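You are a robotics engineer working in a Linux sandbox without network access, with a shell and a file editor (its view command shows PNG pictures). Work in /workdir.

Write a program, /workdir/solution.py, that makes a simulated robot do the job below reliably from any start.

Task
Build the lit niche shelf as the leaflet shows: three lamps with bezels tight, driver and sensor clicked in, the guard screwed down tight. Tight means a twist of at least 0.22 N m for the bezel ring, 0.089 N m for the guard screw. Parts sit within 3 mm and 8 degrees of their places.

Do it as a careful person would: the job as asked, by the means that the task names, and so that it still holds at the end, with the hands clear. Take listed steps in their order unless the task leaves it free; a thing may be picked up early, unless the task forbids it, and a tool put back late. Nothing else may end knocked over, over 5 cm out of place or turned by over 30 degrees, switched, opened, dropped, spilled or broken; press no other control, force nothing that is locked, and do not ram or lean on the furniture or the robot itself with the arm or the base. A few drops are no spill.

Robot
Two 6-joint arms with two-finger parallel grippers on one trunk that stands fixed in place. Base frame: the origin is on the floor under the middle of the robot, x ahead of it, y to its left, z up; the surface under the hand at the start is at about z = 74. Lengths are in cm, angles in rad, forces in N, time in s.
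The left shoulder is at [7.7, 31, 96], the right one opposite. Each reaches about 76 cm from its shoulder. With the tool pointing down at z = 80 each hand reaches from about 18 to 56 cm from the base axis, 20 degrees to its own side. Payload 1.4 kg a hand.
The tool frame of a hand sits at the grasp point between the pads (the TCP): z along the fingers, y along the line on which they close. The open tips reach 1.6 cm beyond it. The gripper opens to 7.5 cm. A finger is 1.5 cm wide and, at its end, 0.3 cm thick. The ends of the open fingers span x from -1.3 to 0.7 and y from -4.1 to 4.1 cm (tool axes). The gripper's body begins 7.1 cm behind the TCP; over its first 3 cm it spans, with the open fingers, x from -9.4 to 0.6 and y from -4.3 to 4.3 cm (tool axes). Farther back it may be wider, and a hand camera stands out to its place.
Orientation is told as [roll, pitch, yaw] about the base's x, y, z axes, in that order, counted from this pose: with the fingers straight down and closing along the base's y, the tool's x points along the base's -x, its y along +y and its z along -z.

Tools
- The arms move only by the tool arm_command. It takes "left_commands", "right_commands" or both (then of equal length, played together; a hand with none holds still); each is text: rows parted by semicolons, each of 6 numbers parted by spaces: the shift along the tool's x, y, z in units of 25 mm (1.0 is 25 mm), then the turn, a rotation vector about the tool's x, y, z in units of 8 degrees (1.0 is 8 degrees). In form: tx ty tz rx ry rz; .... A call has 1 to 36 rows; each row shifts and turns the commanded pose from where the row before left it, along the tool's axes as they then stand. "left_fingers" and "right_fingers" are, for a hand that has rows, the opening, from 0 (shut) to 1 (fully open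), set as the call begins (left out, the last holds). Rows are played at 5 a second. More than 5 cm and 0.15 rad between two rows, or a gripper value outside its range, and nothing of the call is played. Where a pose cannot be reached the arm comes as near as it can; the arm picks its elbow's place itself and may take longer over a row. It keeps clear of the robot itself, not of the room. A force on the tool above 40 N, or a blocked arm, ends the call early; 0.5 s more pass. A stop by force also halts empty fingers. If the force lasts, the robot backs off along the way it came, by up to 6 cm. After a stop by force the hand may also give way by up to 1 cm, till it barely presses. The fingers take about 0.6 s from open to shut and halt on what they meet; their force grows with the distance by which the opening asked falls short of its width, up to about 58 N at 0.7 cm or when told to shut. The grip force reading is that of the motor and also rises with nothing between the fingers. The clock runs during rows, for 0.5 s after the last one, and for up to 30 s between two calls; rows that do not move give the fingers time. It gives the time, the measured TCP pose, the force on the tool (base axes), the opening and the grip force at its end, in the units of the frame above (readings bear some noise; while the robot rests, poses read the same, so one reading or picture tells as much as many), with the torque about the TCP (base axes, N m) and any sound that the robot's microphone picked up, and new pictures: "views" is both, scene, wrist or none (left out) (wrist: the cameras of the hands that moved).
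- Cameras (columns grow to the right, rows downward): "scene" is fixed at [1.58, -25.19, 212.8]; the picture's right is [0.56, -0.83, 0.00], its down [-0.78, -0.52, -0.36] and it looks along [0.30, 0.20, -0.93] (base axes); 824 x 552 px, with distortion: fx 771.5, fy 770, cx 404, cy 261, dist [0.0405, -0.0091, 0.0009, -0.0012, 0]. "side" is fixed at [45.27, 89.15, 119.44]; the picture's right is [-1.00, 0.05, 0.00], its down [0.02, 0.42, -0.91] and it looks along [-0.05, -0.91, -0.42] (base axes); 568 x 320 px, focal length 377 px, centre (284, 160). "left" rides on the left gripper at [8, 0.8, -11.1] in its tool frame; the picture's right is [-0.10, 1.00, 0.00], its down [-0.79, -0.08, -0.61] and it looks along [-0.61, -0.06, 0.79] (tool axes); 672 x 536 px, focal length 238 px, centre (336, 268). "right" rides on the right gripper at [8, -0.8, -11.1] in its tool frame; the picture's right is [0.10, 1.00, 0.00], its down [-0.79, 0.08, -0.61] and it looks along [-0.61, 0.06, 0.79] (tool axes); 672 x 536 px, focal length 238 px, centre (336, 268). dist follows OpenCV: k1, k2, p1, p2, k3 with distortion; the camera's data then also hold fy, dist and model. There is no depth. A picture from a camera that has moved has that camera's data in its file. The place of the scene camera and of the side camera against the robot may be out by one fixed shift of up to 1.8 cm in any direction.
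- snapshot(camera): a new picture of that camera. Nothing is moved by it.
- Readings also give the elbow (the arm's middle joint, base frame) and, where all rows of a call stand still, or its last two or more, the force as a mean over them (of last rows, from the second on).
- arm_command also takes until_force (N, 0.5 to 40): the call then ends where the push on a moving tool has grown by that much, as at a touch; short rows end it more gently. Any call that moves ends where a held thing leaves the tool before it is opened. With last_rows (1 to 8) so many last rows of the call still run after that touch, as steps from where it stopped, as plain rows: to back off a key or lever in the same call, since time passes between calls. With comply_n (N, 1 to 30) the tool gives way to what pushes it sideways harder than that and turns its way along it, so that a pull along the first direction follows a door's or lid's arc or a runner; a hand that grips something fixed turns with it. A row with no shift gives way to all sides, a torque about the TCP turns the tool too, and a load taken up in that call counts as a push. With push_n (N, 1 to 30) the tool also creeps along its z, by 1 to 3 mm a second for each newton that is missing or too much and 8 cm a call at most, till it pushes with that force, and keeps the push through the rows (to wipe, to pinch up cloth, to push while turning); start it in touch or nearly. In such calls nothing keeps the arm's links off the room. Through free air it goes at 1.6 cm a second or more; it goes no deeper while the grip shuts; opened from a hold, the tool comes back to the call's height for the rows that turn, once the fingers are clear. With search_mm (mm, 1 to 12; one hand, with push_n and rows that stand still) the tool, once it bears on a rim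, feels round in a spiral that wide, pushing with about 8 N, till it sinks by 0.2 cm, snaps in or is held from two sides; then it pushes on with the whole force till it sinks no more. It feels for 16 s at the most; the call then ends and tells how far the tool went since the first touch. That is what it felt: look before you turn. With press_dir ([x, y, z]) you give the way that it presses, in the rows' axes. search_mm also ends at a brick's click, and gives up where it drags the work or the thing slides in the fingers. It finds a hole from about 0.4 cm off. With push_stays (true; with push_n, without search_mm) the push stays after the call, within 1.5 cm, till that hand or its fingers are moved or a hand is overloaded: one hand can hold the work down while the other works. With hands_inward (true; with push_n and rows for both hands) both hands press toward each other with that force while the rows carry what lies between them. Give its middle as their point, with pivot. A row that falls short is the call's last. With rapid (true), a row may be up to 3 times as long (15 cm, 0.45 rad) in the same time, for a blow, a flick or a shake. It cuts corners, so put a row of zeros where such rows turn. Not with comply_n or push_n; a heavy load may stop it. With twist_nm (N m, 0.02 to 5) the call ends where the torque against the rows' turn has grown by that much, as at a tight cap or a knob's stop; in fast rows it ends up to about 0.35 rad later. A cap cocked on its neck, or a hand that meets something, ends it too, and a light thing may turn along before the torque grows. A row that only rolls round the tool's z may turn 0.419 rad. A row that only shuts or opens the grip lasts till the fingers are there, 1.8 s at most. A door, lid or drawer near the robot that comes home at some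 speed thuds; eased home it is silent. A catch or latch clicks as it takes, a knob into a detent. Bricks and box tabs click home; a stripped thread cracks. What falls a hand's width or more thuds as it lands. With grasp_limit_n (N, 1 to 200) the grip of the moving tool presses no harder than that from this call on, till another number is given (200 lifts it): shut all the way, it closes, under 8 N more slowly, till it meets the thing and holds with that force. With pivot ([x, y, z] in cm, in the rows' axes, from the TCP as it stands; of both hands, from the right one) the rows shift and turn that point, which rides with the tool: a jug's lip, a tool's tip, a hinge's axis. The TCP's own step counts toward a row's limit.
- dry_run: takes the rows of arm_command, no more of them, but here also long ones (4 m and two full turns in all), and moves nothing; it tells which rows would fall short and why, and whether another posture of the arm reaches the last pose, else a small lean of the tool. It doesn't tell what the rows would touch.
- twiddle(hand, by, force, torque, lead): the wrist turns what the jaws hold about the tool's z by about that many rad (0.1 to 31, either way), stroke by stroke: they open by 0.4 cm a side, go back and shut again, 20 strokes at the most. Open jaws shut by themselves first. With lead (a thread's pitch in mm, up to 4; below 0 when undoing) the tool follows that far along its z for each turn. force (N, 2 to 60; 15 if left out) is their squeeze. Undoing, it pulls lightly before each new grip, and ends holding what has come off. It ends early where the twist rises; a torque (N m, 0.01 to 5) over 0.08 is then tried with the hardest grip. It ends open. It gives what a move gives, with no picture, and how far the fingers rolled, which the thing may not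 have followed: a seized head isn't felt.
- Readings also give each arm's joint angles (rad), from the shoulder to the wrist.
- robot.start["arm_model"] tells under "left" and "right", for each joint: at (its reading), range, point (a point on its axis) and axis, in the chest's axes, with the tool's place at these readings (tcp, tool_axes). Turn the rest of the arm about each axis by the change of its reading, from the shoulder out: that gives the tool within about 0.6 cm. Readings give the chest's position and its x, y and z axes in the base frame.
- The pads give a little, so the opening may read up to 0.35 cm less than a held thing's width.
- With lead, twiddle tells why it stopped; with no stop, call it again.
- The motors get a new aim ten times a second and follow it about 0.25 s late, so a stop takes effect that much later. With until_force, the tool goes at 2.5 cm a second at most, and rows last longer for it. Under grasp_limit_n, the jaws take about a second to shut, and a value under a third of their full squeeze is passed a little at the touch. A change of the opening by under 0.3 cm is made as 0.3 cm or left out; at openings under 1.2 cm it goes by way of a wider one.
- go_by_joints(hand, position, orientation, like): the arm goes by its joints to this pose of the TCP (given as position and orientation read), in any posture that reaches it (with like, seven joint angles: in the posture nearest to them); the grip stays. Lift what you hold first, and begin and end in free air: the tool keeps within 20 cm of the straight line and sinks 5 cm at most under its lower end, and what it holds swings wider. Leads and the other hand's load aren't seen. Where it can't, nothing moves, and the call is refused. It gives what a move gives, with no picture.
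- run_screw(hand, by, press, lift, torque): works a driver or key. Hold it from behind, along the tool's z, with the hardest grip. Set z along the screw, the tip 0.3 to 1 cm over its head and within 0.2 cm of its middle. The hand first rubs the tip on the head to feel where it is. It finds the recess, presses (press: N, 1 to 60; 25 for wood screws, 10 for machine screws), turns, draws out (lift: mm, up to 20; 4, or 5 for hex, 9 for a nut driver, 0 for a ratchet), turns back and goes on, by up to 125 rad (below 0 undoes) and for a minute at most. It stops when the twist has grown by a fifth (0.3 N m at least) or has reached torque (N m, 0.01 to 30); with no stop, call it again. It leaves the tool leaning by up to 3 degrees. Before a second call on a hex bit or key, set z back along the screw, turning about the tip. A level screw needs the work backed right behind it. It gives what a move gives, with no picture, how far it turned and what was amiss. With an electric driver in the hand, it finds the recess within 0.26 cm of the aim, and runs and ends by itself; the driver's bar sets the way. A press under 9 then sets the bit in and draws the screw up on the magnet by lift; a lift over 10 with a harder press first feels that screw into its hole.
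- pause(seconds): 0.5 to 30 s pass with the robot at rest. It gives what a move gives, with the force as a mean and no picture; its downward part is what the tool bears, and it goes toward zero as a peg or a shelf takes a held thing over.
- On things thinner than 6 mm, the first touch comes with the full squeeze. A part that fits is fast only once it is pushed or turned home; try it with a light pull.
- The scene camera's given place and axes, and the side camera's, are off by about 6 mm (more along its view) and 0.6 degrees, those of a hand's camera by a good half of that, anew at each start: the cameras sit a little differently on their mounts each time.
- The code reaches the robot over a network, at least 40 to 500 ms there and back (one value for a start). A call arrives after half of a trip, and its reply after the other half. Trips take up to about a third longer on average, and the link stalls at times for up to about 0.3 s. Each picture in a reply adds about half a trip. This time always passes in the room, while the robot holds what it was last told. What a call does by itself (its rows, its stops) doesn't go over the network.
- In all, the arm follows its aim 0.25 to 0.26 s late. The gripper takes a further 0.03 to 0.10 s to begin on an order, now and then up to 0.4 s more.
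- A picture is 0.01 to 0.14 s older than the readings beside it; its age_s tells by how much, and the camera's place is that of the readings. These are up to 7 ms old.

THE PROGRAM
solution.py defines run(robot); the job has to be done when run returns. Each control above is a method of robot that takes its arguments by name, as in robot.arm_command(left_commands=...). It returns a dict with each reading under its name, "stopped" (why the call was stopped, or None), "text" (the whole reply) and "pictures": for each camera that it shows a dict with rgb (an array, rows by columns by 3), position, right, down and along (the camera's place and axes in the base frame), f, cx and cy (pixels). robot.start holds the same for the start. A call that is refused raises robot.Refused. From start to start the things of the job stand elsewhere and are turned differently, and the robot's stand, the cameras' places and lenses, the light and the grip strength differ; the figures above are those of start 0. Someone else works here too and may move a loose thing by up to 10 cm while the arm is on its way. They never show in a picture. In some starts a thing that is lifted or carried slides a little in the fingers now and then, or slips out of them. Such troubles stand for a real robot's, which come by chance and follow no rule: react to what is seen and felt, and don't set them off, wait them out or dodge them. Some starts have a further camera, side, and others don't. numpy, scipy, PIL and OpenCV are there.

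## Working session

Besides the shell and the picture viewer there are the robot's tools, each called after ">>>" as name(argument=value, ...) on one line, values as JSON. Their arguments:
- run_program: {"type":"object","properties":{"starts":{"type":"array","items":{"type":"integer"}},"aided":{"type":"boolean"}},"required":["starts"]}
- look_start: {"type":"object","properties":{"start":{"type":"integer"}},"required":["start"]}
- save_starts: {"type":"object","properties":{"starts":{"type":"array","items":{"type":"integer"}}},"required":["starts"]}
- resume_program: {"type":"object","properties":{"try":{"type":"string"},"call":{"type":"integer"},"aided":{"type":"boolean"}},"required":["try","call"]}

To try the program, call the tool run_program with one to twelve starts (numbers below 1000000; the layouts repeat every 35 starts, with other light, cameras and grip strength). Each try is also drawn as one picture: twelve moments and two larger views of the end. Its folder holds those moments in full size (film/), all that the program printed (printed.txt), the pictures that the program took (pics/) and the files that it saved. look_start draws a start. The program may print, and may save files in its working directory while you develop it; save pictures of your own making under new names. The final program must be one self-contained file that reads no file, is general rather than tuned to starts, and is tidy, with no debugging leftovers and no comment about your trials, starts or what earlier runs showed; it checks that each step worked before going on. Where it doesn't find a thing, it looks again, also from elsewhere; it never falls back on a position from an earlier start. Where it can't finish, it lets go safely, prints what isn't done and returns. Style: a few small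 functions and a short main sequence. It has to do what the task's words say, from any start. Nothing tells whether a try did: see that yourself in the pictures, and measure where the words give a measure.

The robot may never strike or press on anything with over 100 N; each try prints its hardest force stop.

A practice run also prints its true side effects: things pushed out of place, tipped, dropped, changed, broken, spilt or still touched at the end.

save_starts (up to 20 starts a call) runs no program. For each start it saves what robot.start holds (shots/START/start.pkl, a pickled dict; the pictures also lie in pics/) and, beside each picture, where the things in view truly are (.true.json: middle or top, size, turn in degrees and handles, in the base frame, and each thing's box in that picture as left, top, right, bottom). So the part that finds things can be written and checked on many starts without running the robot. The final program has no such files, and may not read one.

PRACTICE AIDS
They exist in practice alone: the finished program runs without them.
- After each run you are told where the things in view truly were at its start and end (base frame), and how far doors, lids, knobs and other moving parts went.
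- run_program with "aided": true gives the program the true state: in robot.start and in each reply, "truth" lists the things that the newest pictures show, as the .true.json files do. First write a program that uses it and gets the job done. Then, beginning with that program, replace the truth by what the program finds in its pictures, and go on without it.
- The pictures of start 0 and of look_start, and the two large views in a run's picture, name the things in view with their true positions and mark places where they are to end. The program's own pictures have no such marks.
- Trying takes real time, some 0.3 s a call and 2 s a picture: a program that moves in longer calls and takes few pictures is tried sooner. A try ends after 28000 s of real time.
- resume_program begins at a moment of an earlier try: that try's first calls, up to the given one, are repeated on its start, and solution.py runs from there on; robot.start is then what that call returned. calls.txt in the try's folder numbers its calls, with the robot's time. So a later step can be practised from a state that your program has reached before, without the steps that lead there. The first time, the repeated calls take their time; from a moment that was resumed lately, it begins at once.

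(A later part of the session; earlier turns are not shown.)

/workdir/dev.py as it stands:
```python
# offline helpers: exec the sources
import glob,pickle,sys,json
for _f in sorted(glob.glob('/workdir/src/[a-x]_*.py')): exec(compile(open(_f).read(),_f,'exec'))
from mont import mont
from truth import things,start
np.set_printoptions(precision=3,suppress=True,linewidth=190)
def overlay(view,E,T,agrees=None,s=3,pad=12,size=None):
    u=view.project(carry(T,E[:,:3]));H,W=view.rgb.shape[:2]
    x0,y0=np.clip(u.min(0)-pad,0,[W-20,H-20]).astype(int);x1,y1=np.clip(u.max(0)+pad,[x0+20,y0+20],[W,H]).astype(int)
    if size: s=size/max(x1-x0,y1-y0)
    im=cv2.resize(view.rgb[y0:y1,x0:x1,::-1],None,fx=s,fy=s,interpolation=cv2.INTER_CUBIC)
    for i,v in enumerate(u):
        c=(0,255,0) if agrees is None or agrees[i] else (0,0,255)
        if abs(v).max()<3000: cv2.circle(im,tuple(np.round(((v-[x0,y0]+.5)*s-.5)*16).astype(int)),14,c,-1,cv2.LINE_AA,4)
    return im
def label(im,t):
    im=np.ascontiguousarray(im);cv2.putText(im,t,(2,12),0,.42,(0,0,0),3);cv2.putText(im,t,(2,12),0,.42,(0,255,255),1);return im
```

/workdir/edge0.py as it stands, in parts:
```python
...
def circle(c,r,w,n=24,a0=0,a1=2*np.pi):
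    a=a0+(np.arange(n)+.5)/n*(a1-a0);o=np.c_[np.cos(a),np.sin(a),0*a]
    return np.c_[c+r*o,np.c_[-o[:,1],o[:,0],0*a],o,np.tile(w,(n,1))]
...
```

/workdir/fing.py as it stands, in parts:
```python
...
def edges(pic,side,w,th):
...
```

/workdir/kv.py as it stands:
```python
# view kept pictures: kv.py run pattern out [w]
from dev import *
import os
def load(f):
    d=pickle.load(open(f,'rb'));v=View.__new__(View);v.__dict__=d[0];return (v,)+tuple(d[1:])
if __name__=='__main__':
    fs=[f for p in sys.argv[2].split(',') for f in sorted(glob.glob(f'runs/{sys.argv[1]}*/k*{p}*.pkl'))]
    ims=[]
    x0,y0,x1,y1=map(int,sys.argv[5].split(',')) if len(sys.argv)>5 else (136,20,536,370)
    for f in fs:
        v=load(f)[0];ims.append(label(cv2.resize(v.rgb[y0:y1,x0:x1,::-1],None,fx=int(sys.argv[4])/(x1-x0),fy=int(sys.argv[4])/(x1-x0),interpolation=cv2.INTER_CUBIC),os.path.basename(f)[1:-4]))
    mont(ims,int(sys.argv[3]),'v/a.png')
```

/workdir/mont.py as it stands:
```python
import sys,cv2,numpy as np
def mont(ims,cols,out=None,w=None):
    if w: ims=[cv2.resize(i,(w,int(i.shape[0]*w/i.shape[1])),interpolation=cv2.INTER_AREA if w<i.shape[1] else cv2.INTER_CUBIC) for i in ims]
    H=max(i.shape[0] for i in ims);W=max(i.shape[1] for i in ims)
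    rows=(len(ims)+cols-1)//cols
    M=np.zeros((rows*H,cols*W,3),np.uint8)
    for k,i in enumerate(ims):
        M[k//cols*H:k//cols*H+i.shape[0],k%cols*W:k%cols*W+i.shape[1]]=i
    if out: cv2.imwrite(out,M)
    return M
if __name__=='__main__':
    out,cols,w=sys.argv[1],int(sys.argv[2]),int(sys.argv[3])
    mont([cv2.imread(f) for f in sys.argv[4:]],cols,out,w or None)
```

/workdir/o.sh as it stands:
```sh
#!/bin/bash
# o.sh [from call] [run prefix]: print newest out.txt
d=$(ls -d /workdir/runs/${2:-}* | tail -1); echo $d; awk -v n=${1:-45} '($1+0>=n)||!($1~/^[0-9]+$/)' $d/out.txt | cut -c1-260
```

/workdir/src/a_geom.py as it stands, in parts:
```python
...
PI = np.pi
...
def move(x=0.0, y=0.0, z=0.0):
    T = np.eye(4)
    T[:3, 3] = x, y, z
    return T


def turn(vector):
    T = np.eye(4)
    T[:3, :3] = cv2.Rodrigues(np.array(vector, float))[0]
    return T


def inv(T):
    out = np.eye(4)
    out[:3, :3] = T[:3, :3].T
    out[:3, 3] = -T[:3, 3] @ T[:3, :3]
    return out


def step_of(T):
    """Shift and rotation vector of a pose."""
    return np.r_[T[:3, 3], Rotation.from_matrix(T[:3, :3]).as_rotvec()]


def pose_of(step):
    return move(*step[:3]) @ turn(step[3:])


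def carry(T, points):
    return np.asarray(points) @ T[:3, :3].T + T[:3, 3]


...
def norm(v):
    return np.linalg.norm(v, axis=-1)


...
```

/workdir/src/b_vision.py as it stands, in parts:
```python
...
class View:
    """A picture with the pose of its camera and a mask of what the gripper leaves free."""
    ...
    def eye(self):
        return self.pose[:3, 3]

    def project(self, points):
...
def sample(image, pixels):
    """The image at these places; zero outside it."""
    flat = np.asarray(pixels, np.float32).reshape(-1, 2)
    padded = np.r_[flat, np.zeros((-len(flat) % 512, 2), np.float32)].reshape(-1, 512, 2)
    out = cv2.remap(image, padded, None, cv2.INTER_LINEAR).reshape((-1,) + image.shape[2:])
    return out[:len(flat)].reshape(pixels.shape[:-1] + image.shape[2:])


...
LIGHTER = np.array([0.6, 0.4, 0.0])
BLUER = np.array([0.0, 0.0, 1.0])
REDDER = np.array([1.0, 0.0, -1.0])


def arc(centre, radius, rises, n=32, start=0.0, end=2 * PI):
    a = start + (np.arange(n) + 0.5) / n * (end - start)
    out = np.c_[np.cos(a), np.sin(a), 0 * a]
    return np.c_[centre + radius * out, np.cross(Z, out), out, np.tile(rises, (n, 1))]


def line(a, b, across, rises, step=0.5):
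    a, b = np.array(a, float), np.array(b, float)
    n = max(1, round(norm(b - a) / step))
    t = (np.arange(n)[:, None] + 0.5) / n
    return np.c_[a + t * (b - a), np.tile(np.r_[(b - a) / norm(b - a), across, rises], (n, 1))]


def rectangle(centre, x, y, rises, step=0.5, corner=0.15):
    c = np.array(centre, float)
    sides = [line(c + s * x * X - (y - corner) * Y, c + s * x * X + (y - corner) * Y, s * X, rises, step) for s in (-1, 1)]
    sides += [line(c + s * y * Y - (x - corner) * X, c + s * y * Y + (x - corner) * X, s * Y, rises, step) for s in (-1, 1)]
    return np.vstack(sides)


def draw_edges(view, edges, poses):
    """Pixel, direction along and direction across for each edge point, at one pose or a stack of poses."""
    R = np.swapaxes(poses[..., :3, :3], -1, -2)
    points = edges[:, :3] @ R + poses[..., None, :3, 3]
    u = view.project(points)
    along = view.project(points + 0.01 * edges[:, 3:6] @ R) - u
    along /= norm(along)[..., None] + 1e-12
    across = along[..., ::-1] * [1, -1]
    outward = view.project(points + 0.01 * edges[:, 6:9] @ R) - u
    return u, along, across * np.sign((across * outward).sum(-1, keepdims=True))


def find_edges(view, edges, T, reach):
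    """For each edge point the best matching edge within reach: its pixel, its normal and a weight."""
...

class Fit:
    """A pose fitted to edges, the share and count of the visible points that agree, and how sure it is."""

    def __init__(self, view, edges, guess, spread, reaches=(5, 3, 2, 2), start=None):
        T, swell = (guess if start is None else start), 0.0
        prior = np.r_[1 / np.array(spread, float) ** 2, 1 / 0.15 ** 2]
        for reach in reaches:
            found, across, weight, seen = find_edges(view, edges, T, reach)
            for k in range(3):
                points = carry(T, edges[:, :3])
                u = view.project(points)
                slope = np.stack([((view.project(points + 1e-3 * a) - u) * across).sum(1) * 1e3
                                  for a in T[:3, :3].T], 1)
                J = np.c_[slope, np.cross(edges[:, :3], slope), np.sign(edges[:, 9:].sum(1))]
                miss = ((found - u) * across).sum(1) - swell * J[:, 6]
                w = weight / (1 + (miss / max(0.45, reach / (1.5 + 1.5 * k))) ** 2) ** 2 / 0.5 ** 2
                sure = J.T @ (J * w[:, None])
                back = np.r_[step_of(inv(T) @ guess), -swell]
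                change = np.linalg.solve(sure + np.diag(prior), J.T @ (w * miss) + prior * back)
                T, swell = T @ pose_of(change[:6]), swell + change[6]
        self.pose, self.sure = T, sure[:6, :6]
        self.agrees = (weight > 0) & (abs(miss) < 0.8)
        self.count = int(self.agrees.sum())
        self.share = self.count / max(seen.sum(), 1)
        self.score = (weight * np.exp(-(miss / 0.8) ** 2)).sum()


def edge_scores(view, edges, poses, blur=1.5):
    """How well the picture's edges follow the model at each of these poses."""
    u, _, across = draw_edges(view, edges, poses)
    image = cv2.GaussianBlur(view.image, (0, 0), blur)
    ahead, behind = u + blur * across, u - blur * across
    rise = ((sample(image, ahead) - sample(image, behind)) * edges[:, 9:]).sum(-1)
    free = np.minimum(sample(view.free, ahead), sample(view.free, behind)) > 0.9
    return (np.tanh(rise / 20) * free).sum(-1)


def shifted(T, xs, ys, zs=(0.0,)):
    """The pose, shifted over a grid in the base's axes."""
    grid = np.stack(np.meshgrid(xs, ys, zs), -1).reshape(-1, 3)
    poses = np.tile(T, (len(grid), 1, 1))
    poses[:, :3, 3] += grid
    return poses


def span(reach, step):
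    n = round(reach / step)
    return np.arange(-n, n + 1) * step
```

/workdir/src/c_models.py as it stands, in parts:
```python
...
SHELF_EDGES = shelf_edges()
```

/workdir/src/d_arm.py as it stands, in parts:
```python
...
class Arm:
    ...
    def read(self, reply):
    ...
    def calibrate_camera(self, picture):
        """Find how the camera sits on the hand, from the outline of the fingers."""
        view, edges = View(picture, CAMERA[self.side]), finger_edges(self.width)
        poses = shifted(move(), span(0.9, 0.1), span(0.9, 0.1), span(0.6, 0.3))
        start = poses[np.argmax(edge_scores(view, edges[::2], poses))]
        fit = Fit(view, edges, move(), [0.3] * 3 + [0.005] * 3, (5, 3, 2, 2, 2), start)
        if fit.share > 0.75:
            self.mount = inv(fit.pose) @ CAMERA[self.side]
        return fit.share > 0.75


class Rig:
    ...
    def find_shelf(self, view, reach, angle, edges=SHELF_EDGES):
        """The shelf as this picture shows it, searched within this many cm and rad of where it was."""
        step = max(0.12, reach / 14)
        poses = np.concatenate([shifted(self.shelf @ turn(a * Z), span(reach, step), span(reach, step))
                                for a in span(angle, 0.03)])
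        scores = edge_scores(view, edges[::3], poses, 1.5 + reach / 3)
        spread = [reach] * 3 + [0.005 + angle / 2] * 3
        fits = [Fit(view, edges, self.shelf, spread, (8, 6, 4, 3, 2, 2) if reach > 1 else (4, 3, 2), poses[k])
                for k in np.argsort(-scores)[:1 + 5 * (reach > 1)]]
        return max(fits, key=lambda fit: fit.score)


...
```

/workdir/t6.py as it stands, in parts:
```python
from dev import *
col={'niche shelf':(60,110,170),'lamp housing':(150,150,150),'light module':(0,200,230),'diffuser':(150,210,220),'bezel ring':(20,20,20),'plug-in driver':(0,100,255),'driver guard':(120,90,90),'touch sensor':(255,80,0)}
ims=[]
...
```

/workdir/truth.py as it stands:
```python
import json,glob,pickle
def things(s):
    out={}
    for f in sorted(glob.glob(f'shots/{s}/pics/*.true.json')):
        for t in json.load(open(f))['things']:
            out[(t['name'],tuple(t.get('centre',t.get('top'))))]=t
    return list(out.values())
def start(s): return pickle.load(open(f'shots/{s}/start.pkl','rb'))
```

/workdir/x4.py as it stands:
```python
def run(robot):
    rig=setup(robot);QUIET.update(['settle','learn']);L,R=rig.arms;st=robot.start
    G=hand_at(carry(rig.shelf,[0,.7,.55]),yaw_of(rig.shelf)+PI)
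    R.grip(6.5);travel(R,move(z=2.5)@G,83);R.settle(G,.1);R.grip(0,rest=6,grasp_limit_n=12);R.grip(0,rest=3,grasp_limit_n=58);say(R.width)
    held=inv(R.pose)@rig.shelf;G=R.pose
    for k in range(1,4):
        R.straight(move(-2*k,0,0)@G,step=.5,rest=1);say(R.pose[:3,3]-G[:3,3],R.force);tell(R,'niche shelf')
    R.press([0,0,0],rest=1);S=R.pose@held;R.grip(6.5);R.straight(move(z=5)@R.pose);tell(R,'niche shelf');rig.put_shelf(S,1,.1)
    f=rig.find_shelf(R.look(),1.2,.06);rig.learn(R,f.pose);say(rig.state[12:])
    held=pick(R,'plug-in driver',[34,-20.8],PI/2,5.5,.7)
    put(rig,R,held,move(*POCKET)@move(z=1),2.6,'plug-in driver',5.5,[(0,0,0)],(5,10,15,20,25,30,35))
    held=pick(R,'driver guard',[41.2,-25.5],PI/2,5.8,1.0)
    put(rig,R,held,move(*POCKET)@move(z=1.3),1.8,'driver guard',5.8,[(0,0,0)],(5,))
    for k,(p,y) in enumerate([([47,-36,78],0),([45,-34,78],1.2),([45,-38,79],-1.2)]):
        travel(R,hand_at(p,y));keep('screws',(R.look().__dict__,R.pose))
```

```bash
cd /workdir && ./o.sh 36
```

```text
/workdir/runs/019_start16
  36    settle [ 0.01 -0.08  0.1 ]
  36 [ 1.    0.14 -0.42  0.28  2.23 -2.19 -0.61  1.15 -1.78  2.08 -0.41 -2.99] [33.63  4.47 -1.54]
  43 4.68
  44 [-0.96  0.1   0.12] [ 3.7  0.8 -0.2]
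  45       truth niche shelf [33.0, 4.6, 75.4] -88.0 0 [74.0, 76.8]
  46 [-2.82  0.35  0.17] [4.7 2.4 0. ]
  47       truth niche shelf [31.2, 4.8, 75.4] -88.0 0 [74.0, 76.8]
  48 [-4.7   0.51  0.2 ] [4.  0.9 1.5]
  49       truth niche shelf [29.3, 4.9, 75.4] -88.0 0 [74.0, 76.8]
  53       truth niche shelf [29.3, 4.9, 75.4] -88.0 0 [74.0, 76.8]
  54 [29.02  5.16 -1.53]
  67 plug-in driver width 3.55 held [-0.16  0.    0.83]
  68    ! 103.3 right ['stopped in row 3 (right hand): the held thing left the tool; the commanded pose is now the measured one']
  68 retry the right arm was stopped
  84 plug-in driver width 3.51 held [0.2  0.   0.99]
  96 (0, 0, 0) [ 0.08 -0.04  2.43  0.06 -0.13  0.06] [-0.    0.02  1.04  0.18 -0.02 -0.05] [0.3 1.9 5.2]
  97       truth plug-in driver [34.0, 8.5, 77.2] -87.0 4 [75.2, 79.2]
  98 press 5 [ 0.03 -0.    1.01  0.   -0.13 -0.08] [-4.5 -6.3  4.1]
  99       truth plug-in driver [34.0, 8.5, 77.2] -87.0 4 [75.2, 79.2]
 100 press 10 [ 0.01 -0.06  0.93 -0.23 -0.12 -0.04] [-0.8 -0.8  9.4]
 101       truth plug-in driver [34.0, 8.5, 77.2] -87.0 4 [75.2, 79.2]
 102 press 15 [ 0.01 -0.08  0.83 -0.16  0.05 -0.05] [ 1.7  1.4 14.8]
 103       truth plug-in driver [34.0, 8.5, 77.2] -87.0 4 [75.2, 79.2]
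 104 press 20 [ 0.01 -0.15  0.71 -0.33  0.11 -0.12] [-1.1 -1.3 19.5]
 105       truth plug-in driver [34.0, 8.5, 77.2] -87.0 4 [75.2, 79.2]
 106 press 25 [-0.02 -0.15  0.62 -0.27  0.11 -0.06] [ 0.6  0.5 24.4]
 107       truth plug-in driver [34.0, 8.5, 77.2] -87.0 4 [75.2, 79.2]
 108 press 30 [ 0.07 -0.3   0.38 -0.8  -0.26 -0.05] [-0.4 -2.2 28.5]
 109       truth plug-in driver [34.0, 8.5, 77.2] -87.0 4 [75.2, 79.2]
 110    ! 148.1 right ['stops so far: 1', 'stopped in row 3 (right hand): the arm was blocked; the commanded pose is now the measured one']
 110 Traceback (most recent call last):
  File "solution.py", line 665, in run
    try: _run(Tape(robot))
         ~~~~^^^^^^^^^^^^^
  File "solution.py", line 656, in run
    put(rig,R,held,move(*POCKET)@move(z=1),2.6,'plug-in driver',5.5,[(0,0,0)],(5,10,15,20,25,30,35))
    ~~~^^^^^^^^^^^^^^^^^^^^^^^^^^^^^^^^^^^^^^^^^^^^^^^^^^^^^^^^^^^^^^^^^^^^^^^^^^^^^^^^^^^^^^^^^^^^^
  File "solution.py", line 631, in put
    L.press([0,0,-f],rest=2);say('press',f,rel(L,held,S),L.force);tell(L,name)
    ~~~~~~~^^^^^^^^^^^^^^^^^
  File "solution.py", line 442, in press
    self.send([true - self.slack(true) + self.lag.mean(0) + bend], **options)
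    ~~~~~~~~~^^^^^^^^^^^^^^^^^^^^^^^^^^^^^^^^^^^^^^^^^^^^^^^^^^^^^^^^^^^^^^^^
  File "solution.py", line 399, in send
    raise Trouble(f"the {self.side} arm was stopped")
<run_path>.Trouble: the right arm was stopped
```

```bash
cd /workdir && ls runs/019_start16/pics | grep png | tail -12 | tr '\n' ' ' && python3 - <<'E'
from kv import *
ims=[]
v=load(glob.glob('runs/019*/k*driver_hover*')[0])[0];ims.append(cv2.resize(v.rgb[40:340,216:456,::-1],None,fx=2,fy=2,interpolation=cv2.INTER_CUBIC))
f=sorted(glob.glob('runs/019*/pics/*right.png'))[-1];ims.append(cv2.resize(cv2.imread(f)[40:340,216:456],None,fx=2,fy=2,interpolation=cv2.INTER_CUBIC))
f=sorted(glob.glob('runs/019*/pics/053_right.png')+glob.glob('runs/019*/pics/054_right.png'))[-1];ims.append(cv2.resize(cv2.imread(f)[100:300,256:416],None,fx=3,fy=3,interpolation=cv2.INTER_CUBIC))
mont(ims,3,'v/a.png')
E
```

```text
079_right.png 091_right.png 095_right.png 106_right.png 111_right.png 119_right.png 121_right.png 123_right.png 126_right.png 128_right.png 130_right.png 132_right.png Traceback (most recent call last):
  File "<stdin>", line 5, in <module>
IndexError: list index out of range
```

View /workdir/v/a.png

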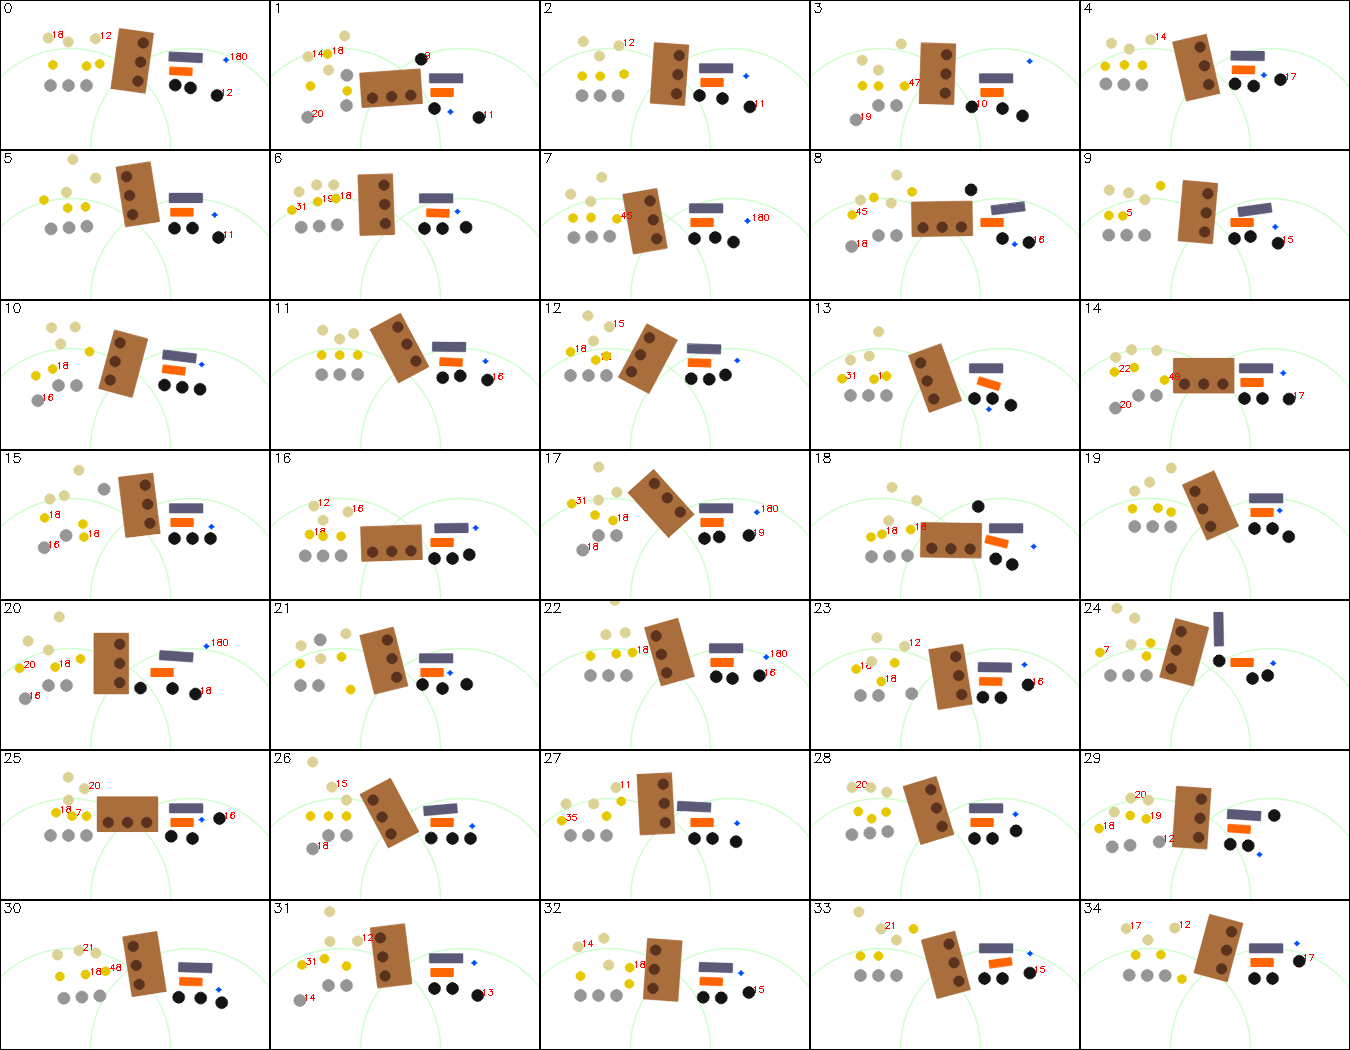

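```bash
cd /workdir && rm v/a.png; python3 - <<'E'
from kv import *
ims=[]
v=load(glob.glob('runs/019*/k*driver_hover*')[0])[0];ims.append(cv2.resize(v.rgb[60:340,236:436,::-1],None,fx=2,fy=2,interpolation=cv2.INTER_CUBIC))
fs=sorted(glob.glob('runs/019*/pics/*right.png'));ims.append(cv2.resize(cv2.imread(fs[-1])[60:340,236:436],None,fx=2,fy=2,interpolation=cv2.INTER_CUBIC))
f=[f for f in fs if int(f[-13:-10])<=66][-1];print(f);ims.append(cv2.resize(cv2.imread(f)[100:287,266:400],None,fx=3,fy=3,interpolation=cv2.INTER_CUBIC))
mont(ims,3,'v/a.png')
E
```

```text
runs/019_start16/pics/062_right.png
```

View /workdir/v/a.png

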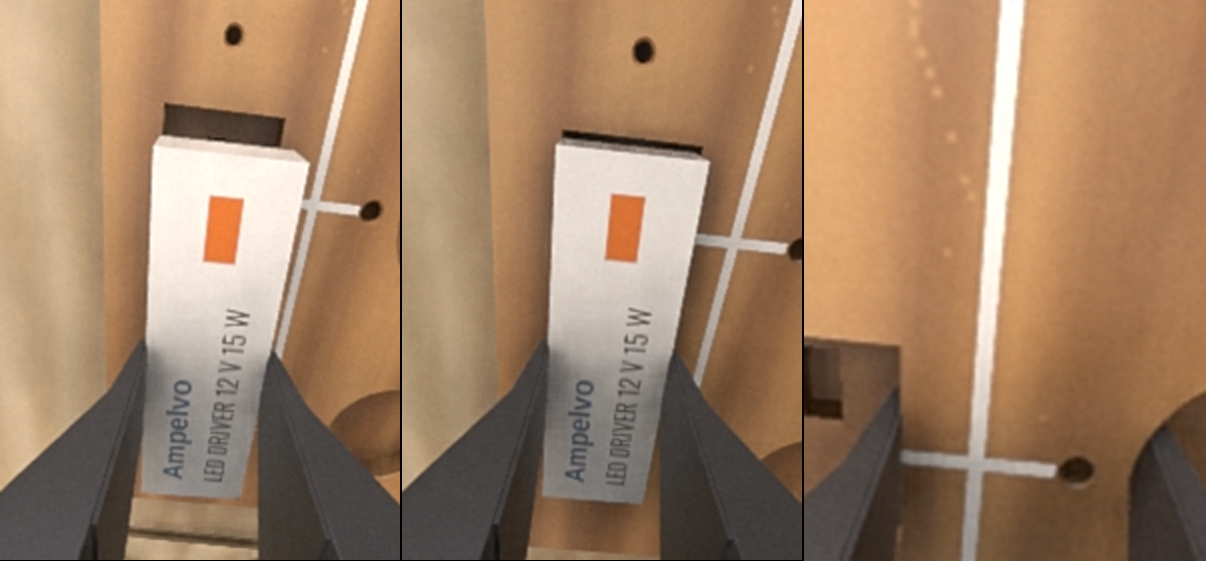

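```bash
cd /workdir && cat > t7.py <<'E'
from dev import *
def top(view,z=75.5,s=4.0,box=(12,82,-58,64)):
    xs=np.arange(box[1],box[0],-1/s);ys=np.arange(box[3],box[2],-1/s)
    P=np.stack([xs[:,None]+0*ys,ys+0*xs[:,None],z+0*(xs[:,None]+ys)],-1)
    return sample(view.rgb,view.project(P))
if __name__=='__main__':
    ims=[label(top(View(start(s)['pictures']['scene']),s=float(sys.argv[1]))[...,::-1],str(s)) for s in map(int,sys.argv[3:])]
    mont(ims,int(sys.argv[2]),'v/a.png')
E
python3 t7.py 3.8 3 1 3 5 7 8 9 12 13 15 17 20 24
```

```text
(no output)
```

View /workdir/v/a.png

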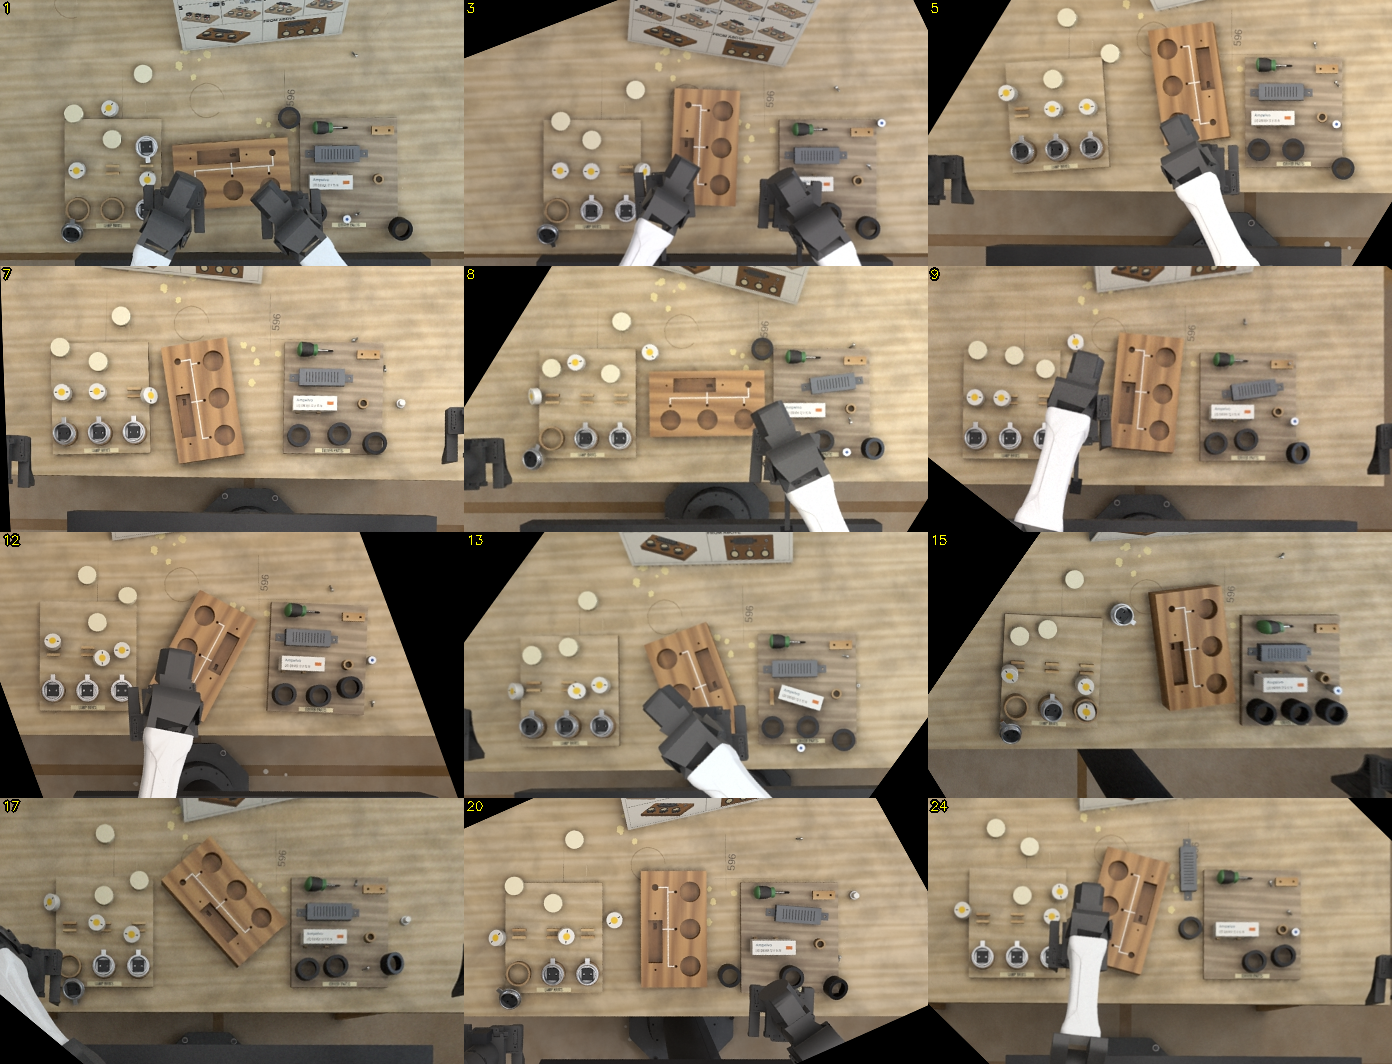

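```bash
cd /workdir
cat > t8.py <<'E'
from kv import *
def rect(v,T,w,h,s):
    xs=np.arange(-w*s,w*s+1)/s;ys=np.arange(h*s,-h*s-1,-1)/s
    P=carry(T,np.stack([xs+0*ys[:,None],ys[:,None]+0*xs,0*(xs+ys[:,None])],-1))
    im=cv2.remap(v.rgb,v.project(P).astype(np.float32),None,cv2.INTER_CUBIC)[...,::-1].copy()
    for x in range(-int(w),int(w)+1):
        for y in range(-int(h),int(h)+1): cv2.circle(im,(int(round((x+w)*s)),int(round((h-y)*s))),1,(0,255,0) if x or y else (0,0,255),-1)
    return im
if __name__=='__main__':
    A=lambda p:load(sorted(glob.glob(p))[-1])
    v,_,P=A('runs/016*/k*housing_above*');a=rect(v,P,4.5,4.5,45)
    b=rect(v,P@move(z=-1.25),4.5,4.5,45)
    v,_,P=A('runs/016*/k*module_above*');c=rect(v,P,2.5,4.5,45)
    v,_,P=A('runs/016*/k*bezel ring_above*');d=rect(v,P,3.2,4.5,45)
    v,_,P=A('runs/019*/k*driver_above*');e=rect(v,P,6,2.5,45)
    v,_,P=A('runs/017*/k*sensor_above*');f=rect(v,P,2,2.5,45)
    v,_=A('runs/011*/k*guard_above*');P=move(41.2,-25.5,76.2)@turn(np.radians(-89)*Z);g=rect(v,P,9,2.5,45);h=rect(v,P@move(z=-1.15)@move(7),2,2.5,45)
    mont([np.hstack([a,b,c,d]),np.hstack([e,f]),np.hstack([g,h])],1,'v/a.png')
    im=cv2.imread('v/a.png');cv2.imwrite('v/a.png',np.vstack([im[:406],im[406:632],im[812:1038]]))
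E
python3 t8.py
```

```text
(no output)
```

View /workdir/v/a.png

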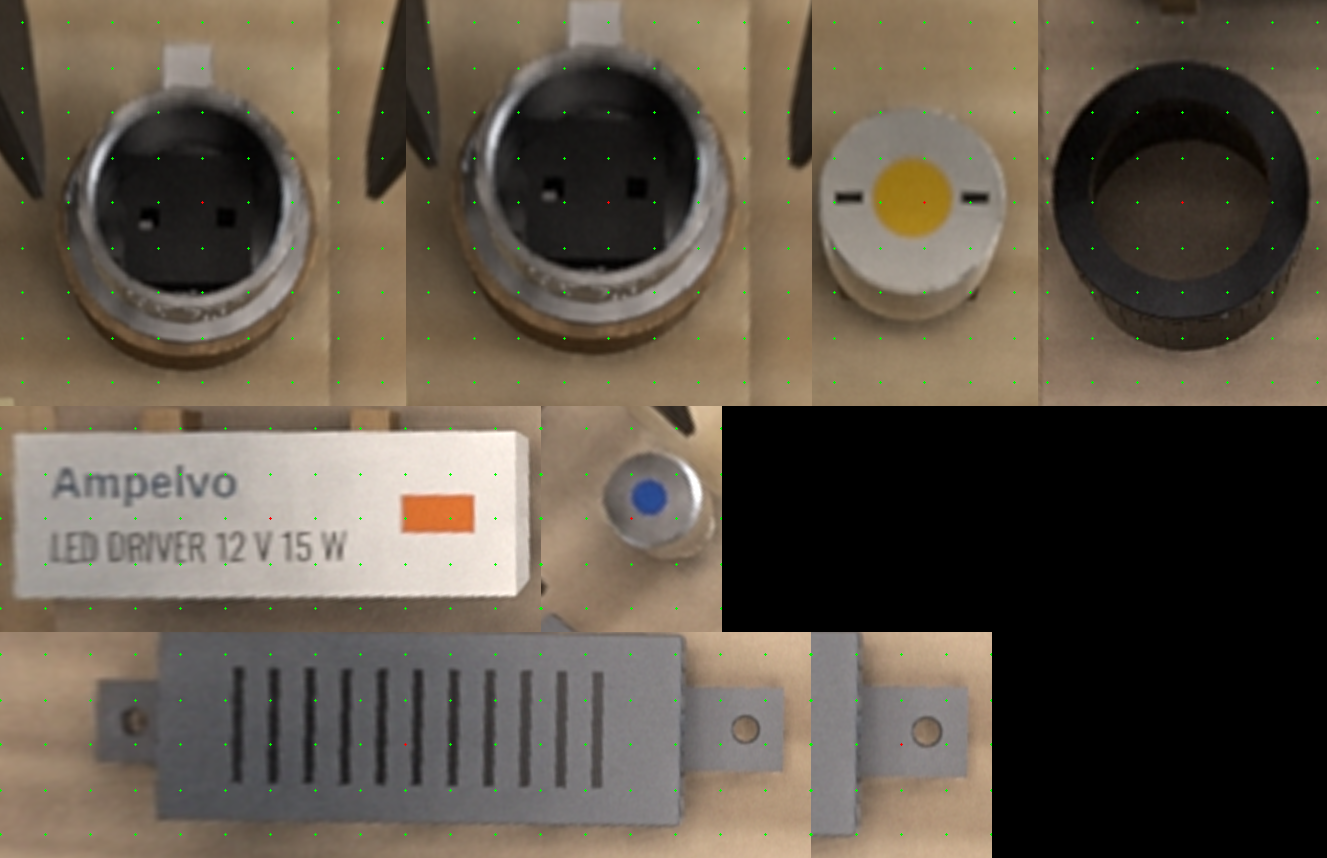

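```bash
cd /workdir && python3 - <<'E'
s=open('src/b_vision.py').read()
s=s.replace('''REDDER = np.array([1.0, 0.0, -1.0])
''','''PALER = np.array([-1.1, 0.75, 0.75])
''')
s=s.replace('''def draw_edges(view''','''def drum(eye, radius, top, bottom, rises, n=36):
    """The outline of a cylinder about z, seen from `eye`."""
    facing = np.arctan2(eye[1], eye[0])
    half = np.arccos(min(1, radius / (norm(eye[:2]) + 1e-9)))
    rows = []
    for z, seen in ((top, eye[2] > top), (bottom, eye[2] < bottom)):
        a, b = (half, 2 * PI - half) if seen else (-half, half)
        rows.append(arc(z * Z, radius, rises, round(n * (b - a) / 2 / PI), facing + a, facing + b))
    if half > 0.5:
        for a in (facing - half, facing + half):
            out = np.array([np.cos(a), np.sin(a), 0])
            rows.append(line(radius * out + top * Z, radius * out + bottom * Z, out, rises, 2 * PI * radius / n))
    return np.vstack(rows)


def block(eye, x, y, bottom, rises):
    """The outline of a box whose top is at z = 0, seen from `eye`."""
    rows = rectangle([0, 0, 0], x, y, rises)
    rows[((eye - rows[:, :3]) * rows[:, 6:9]).sum(1) > 0, 2] = bottom
    return rows


def unhidden(rows, eye, radius, top, centre=(0, 0)):
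    """The edge points that a cylinder about z, from their level up to `top`, leaves in sight."""
    t = np.linspace(0.05, 1, 8)[:, None, None] * (top - rows[:, 2:3]) / (eye[2] - rows[:, 2:3])
    return rows[(norm((rows[:, :3] + t * (eye - rows[:, :3]))[..., :2] - centre) > radius).all(0)]


def draw_edges(view''')
a=s.index('class Fit:');b=s.index('def edge_scores')
s=s[:a]+'''class Fit:
    """The pose at which a model's edges follow those of the pictures, and how well they do.

    `model` gives the edges for a place of the eye in its own frame. The pose is held to `guess` within
    `spread` (shifts and turns along `axes`, else along the guess's own axes).
    """

    def __init__(self, views, model, guess, spread, reaches=(5, 3, 2, 2), start=None, axes=None):
        T, swell = (guess if start is None else start), 0.0
        prior = np.diag(np.r_[1 / np.array(spread, float) ** 2, 1 / 0.15 ** 2])
        if axes is not None:
            turned = np.eye(7)
            turned[:6, :6] = np.kron(np.eye(2), axes[:3, :3].T @ guess[:3, :3])
            prior = turned.T @ prior @ turned
        for reach in reaches:
            self.edges = [model(carry(inv(T), view.eye)) for view in views]
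            matches = [find_edges(view, edges, T, reach) for view, edges in zip(views, self.edges)]
            weight, seen = (np.concatenate([match[k] for match in matches]) for k in (2, 3))
            for k in range(3):
                rows = np.vstack([self.misses(*each, T) for each in zip(views, self.edges, matches)])
                J, miss = rows[:, :7], rows[:, 7] - swell * rows[:, 6]
                w = weight / (1 + (miss / max(0.45, reach / (1.5 + 1.5 * k))) ** 2) ** 2 / 0.5 ** 2
                sure = J.T @ (J * w[:, None])
                back = np.r_[step_of(inv(T) @ guess), -swell]
                change = np.linalg.solve(sure + prior, J.T @ (w * miss) + prior @ back)
                T, swell = T @ pose_of(change[:6]), swell + change[6]
        self.pose, self.sure = T, sure[:6, :6]
        self.agrees = (weight > 0) & (abs(miss) < 0.8)
        self.count = int(self.agrees.sum())
        self.share = self.count / max(seen.sum(), 1)
        self.score = (weight * np.exp(-(miss / 0.8) ** 2)).sum()

    @staticmethod
    def misses(view, edges, match, T):
        """For each edge point: how its miss depends on the pose and on the glare of light areas, then the miss."""
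        found, across = match[:2]
        points = carry(T, edges[:, :3])
        u = view.project(points)
        slope = np.stack([((view.project(points + 1e-3 * a) - u) * across).sum(1) * 1e3 for a in T[:3, :3].T], 1)
        return np.c_[slope, np.cross(edges[:, :3], slope), np.sign(edges[:, 9:].sum(1)), ((found - u) * across).sum(1)]


'''+s[b:]
open('src/b_vision.py','w').write(s)
s=open('src/d_arm.py').read()
s=s.replace("Fit(view, edges, move(),","Fit([view], lambda eye: edges, move(),").replace("Fit(view, edges, self.shelf","Fit([view], lambda eye: edges, self.shelf")
open('src/d_arm.py','w').write(s)
open('src/c_models.py','a').write('''

# ---------------------------------------------------------------- shapes of the parts; each has its top at z = 0

def housing_edges(eye):
    flange = drum(eye, 2.9, -1.05, -1.2, -PALER, 48)
    tab = [line([0.5 * s, 3.0, -1.05], [0.5 * s, 4.1, -1.05], s * X, -PALER, 0.14) for s in (-1, 1)]
    tab.append(line([-0.4, 4.2, -1.05], [0.4, 4.2, -1.05], Y, -PALER, 0.14))
    below = unhidden(np.vstack([flange[(flange[:, 1] < 0) | (abs(flange[:, 0]) > 0.7)]] + tab), eye, 2.5, 0)
    return np.vstack([arc([0, 0, 0], 2.15, LIGHTER, 44), below])


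def module_edges(eye):
    marks = [rectangle([1.43 * s, 0, 0], 0.3, 0.11, LIGHTER, 0.12, 0.05) for s in (-1, 1)]
    return np.vstack([drum(eye, 2.08, 0, -1.8, -PALER, 44), arc([0, 0, 0], 0.9, BLUER, 24)] + marks)


def diffuser_edges(eye):
    return drum(eye, 2.43, 0, -1.2, -PALER, 64)


def bezel_edges(eye):
    facing = np.arctan2(eye[1], eye[0])
    return np.vstack([drum(eye, 2.85, 0, -2.3, LIGHTER, 60), arc([0, 0, 0], 2.05, -LIGHTER, 16, facing - 1, facing + 1)])


def sensor_edges(eye):
    return np.vstack([drum(eye, 1.1, 0, -1.0, -PALER, 30), arc([0, 0, 0], 0.4, -PALER, 16)])


def driver_edges(eye):
    return np.vstack([block(eye, 5.5, 1.8, -2.5, -PALER), rectangle([3.7, 0, 0], 0.8, 0.4, BLUER, 0.15, 0.08)])


def guard_edges(eye):
    rows = [block(eye, 5.85, 2.15, -1.3, -PALER)]
    rows[0] = rows[0][abs(rows[0][:, 1]) > 1.1]
    for s in (-1, 1):
        rows += [line([x + 0.12 * s, -1.1, 0], [x + 0.12 * s, 1.1, 0], s * X, LIGHTER, 0.7) for x in span(4, 0.8)]
        rows += [line([x - 0.05, 1.3 * s, 0], [x + 0.05, 1.3 * s, 0], s * Y, LIGHTER) for x in span(4, 0.8)]
        tab = [line([6.1 * s, y, -1.15], [8.1 * s, y, -1.15], y / 0.95 * Y, -PALER, 0.3) for y in (-0.95, 0.95)]
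        tab.append(line([8.2 * s, -0.8, -1.15], [8.2 * s, 0.8, -1.15], s * X, -PALER, 0.25))
        rows.append(unhidden(np.vstack(tab), eye, 2.15, 0, (3.9 * s, 0)))
    return np.vstack(rows)
''')
E
cat > t9.py <<'E'
from kv import *
M={'lamp housing':housing_edges,'light module':module_edges,'diffuser':diffuser_edges,'bezel ring':bezel_edges,'touch sensor':sensor_edges,'plug-in driver':driver_edges,'driver guard':guard_edges,'guard':guard_edges}
ims=[]
for f in sorted(glob.glob('runs/016*/k*')+glob.glob('runs/017*/k*sensor*')+glob.glob('runs/019*/k*')[:0]+sorted(glob.glob('runs/019*/k*'))[-3:]):
    n,w=os.path.basename(f)[5:-4].rsplit('_',1) if '_' in os.path.basename(f)[5:] else (0,0)
    if n not in M or w not in('above','held','done'): continue
    v,P,T=load(f);m=M[n]
    if w=='done':
        S=move(33.65,4.47,76.8)@turn(-1.54*Z);sf=Fit([v],lambda e:SHELF_EDGES,S,[1]*3+[.03]*3,(6,4,3,2,2))
    E=m(carry(inv(T),v.eye));ps=shifted(T,span(.8,.1),span(.8,.1));s0=ps[np.argmax(edge_scores(v,E,ps))]
    ft=Fit([v],m,T,[.5]*3+[.1]*3,(4,3,2,2),s0)
    d=step_of(inv(sf.pose if w=='done' else T)@ft.pose);print(n,w,ft.count,round(ft.share,2),d[:3].round(2),np.degrees(d[3:]).round(1))
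    ims.append(label(overlay(v,ft.edges[0],ft.pose,ft.agrees,size=260),n+' '+w))
mont(ims,5,'v/a.png')
E
python3 t9.py
```

```text
lamp housing above 75 0.77 [-0.31  0.18 -0.22] [ 2.2 -0.5  1.4]
lamp housing held 50 0.62 [ 0.06  0.22 -0.13] [ 1.4 -2.1  3.8]
lamp housing done 75 0.77 [ 0.04 -4.09  0.92] [ 1.5 -0.9  1.9]
light module above 88 0.88 [-0.27  0.13 -0.04] [-3.2  1.1  0.5]
light module held 64 0.79 [ 0.02  0.26 -0.21] [-4.3  0.2 -0.2]
light module done 71 0.71 [-0.01 -4.2   2.27] [-4.   0.4  0.4]
diffuser above 54 0.73 [-0.24  0.12 -0.13] [-0.   1.3 -0. ]
diffuser held 31 0.65 [ 0.1   0.68 -0.35] [-8.9 -0.9 -0.5]
diffuser done 39 0.53 [-0.08 -5.08  3.29] [-12.7   2.   -0. ]
bezel ring above 87 0.95 [-0.04  0.3   0.02] [-1.  -0.5  0. ]
bezel ring held 64 0.94 [-0.02  0.28  0.  ] [-0.9 -0.1 -0. ]
touch sensor above 33 0.61 [0.38 0.52 0.01] [-4.5 -1.1 -0. ]
touch sensor held 16 0.47 [ 0.04  0.01 -0.17] [-5.1 -5.5  0.1]
touch sensor done 41 0.76 [10.72  5.    0.63] [-3.  -3.2 -0.2]
plug-in driver above 77 0.92 [0.09 0.11 0.28] [-0.6  0.2  0.2]
plug-in driver held 57 0.89 [0.03 0.01 0.2 ] [-0.7  0.1  0.4]
```

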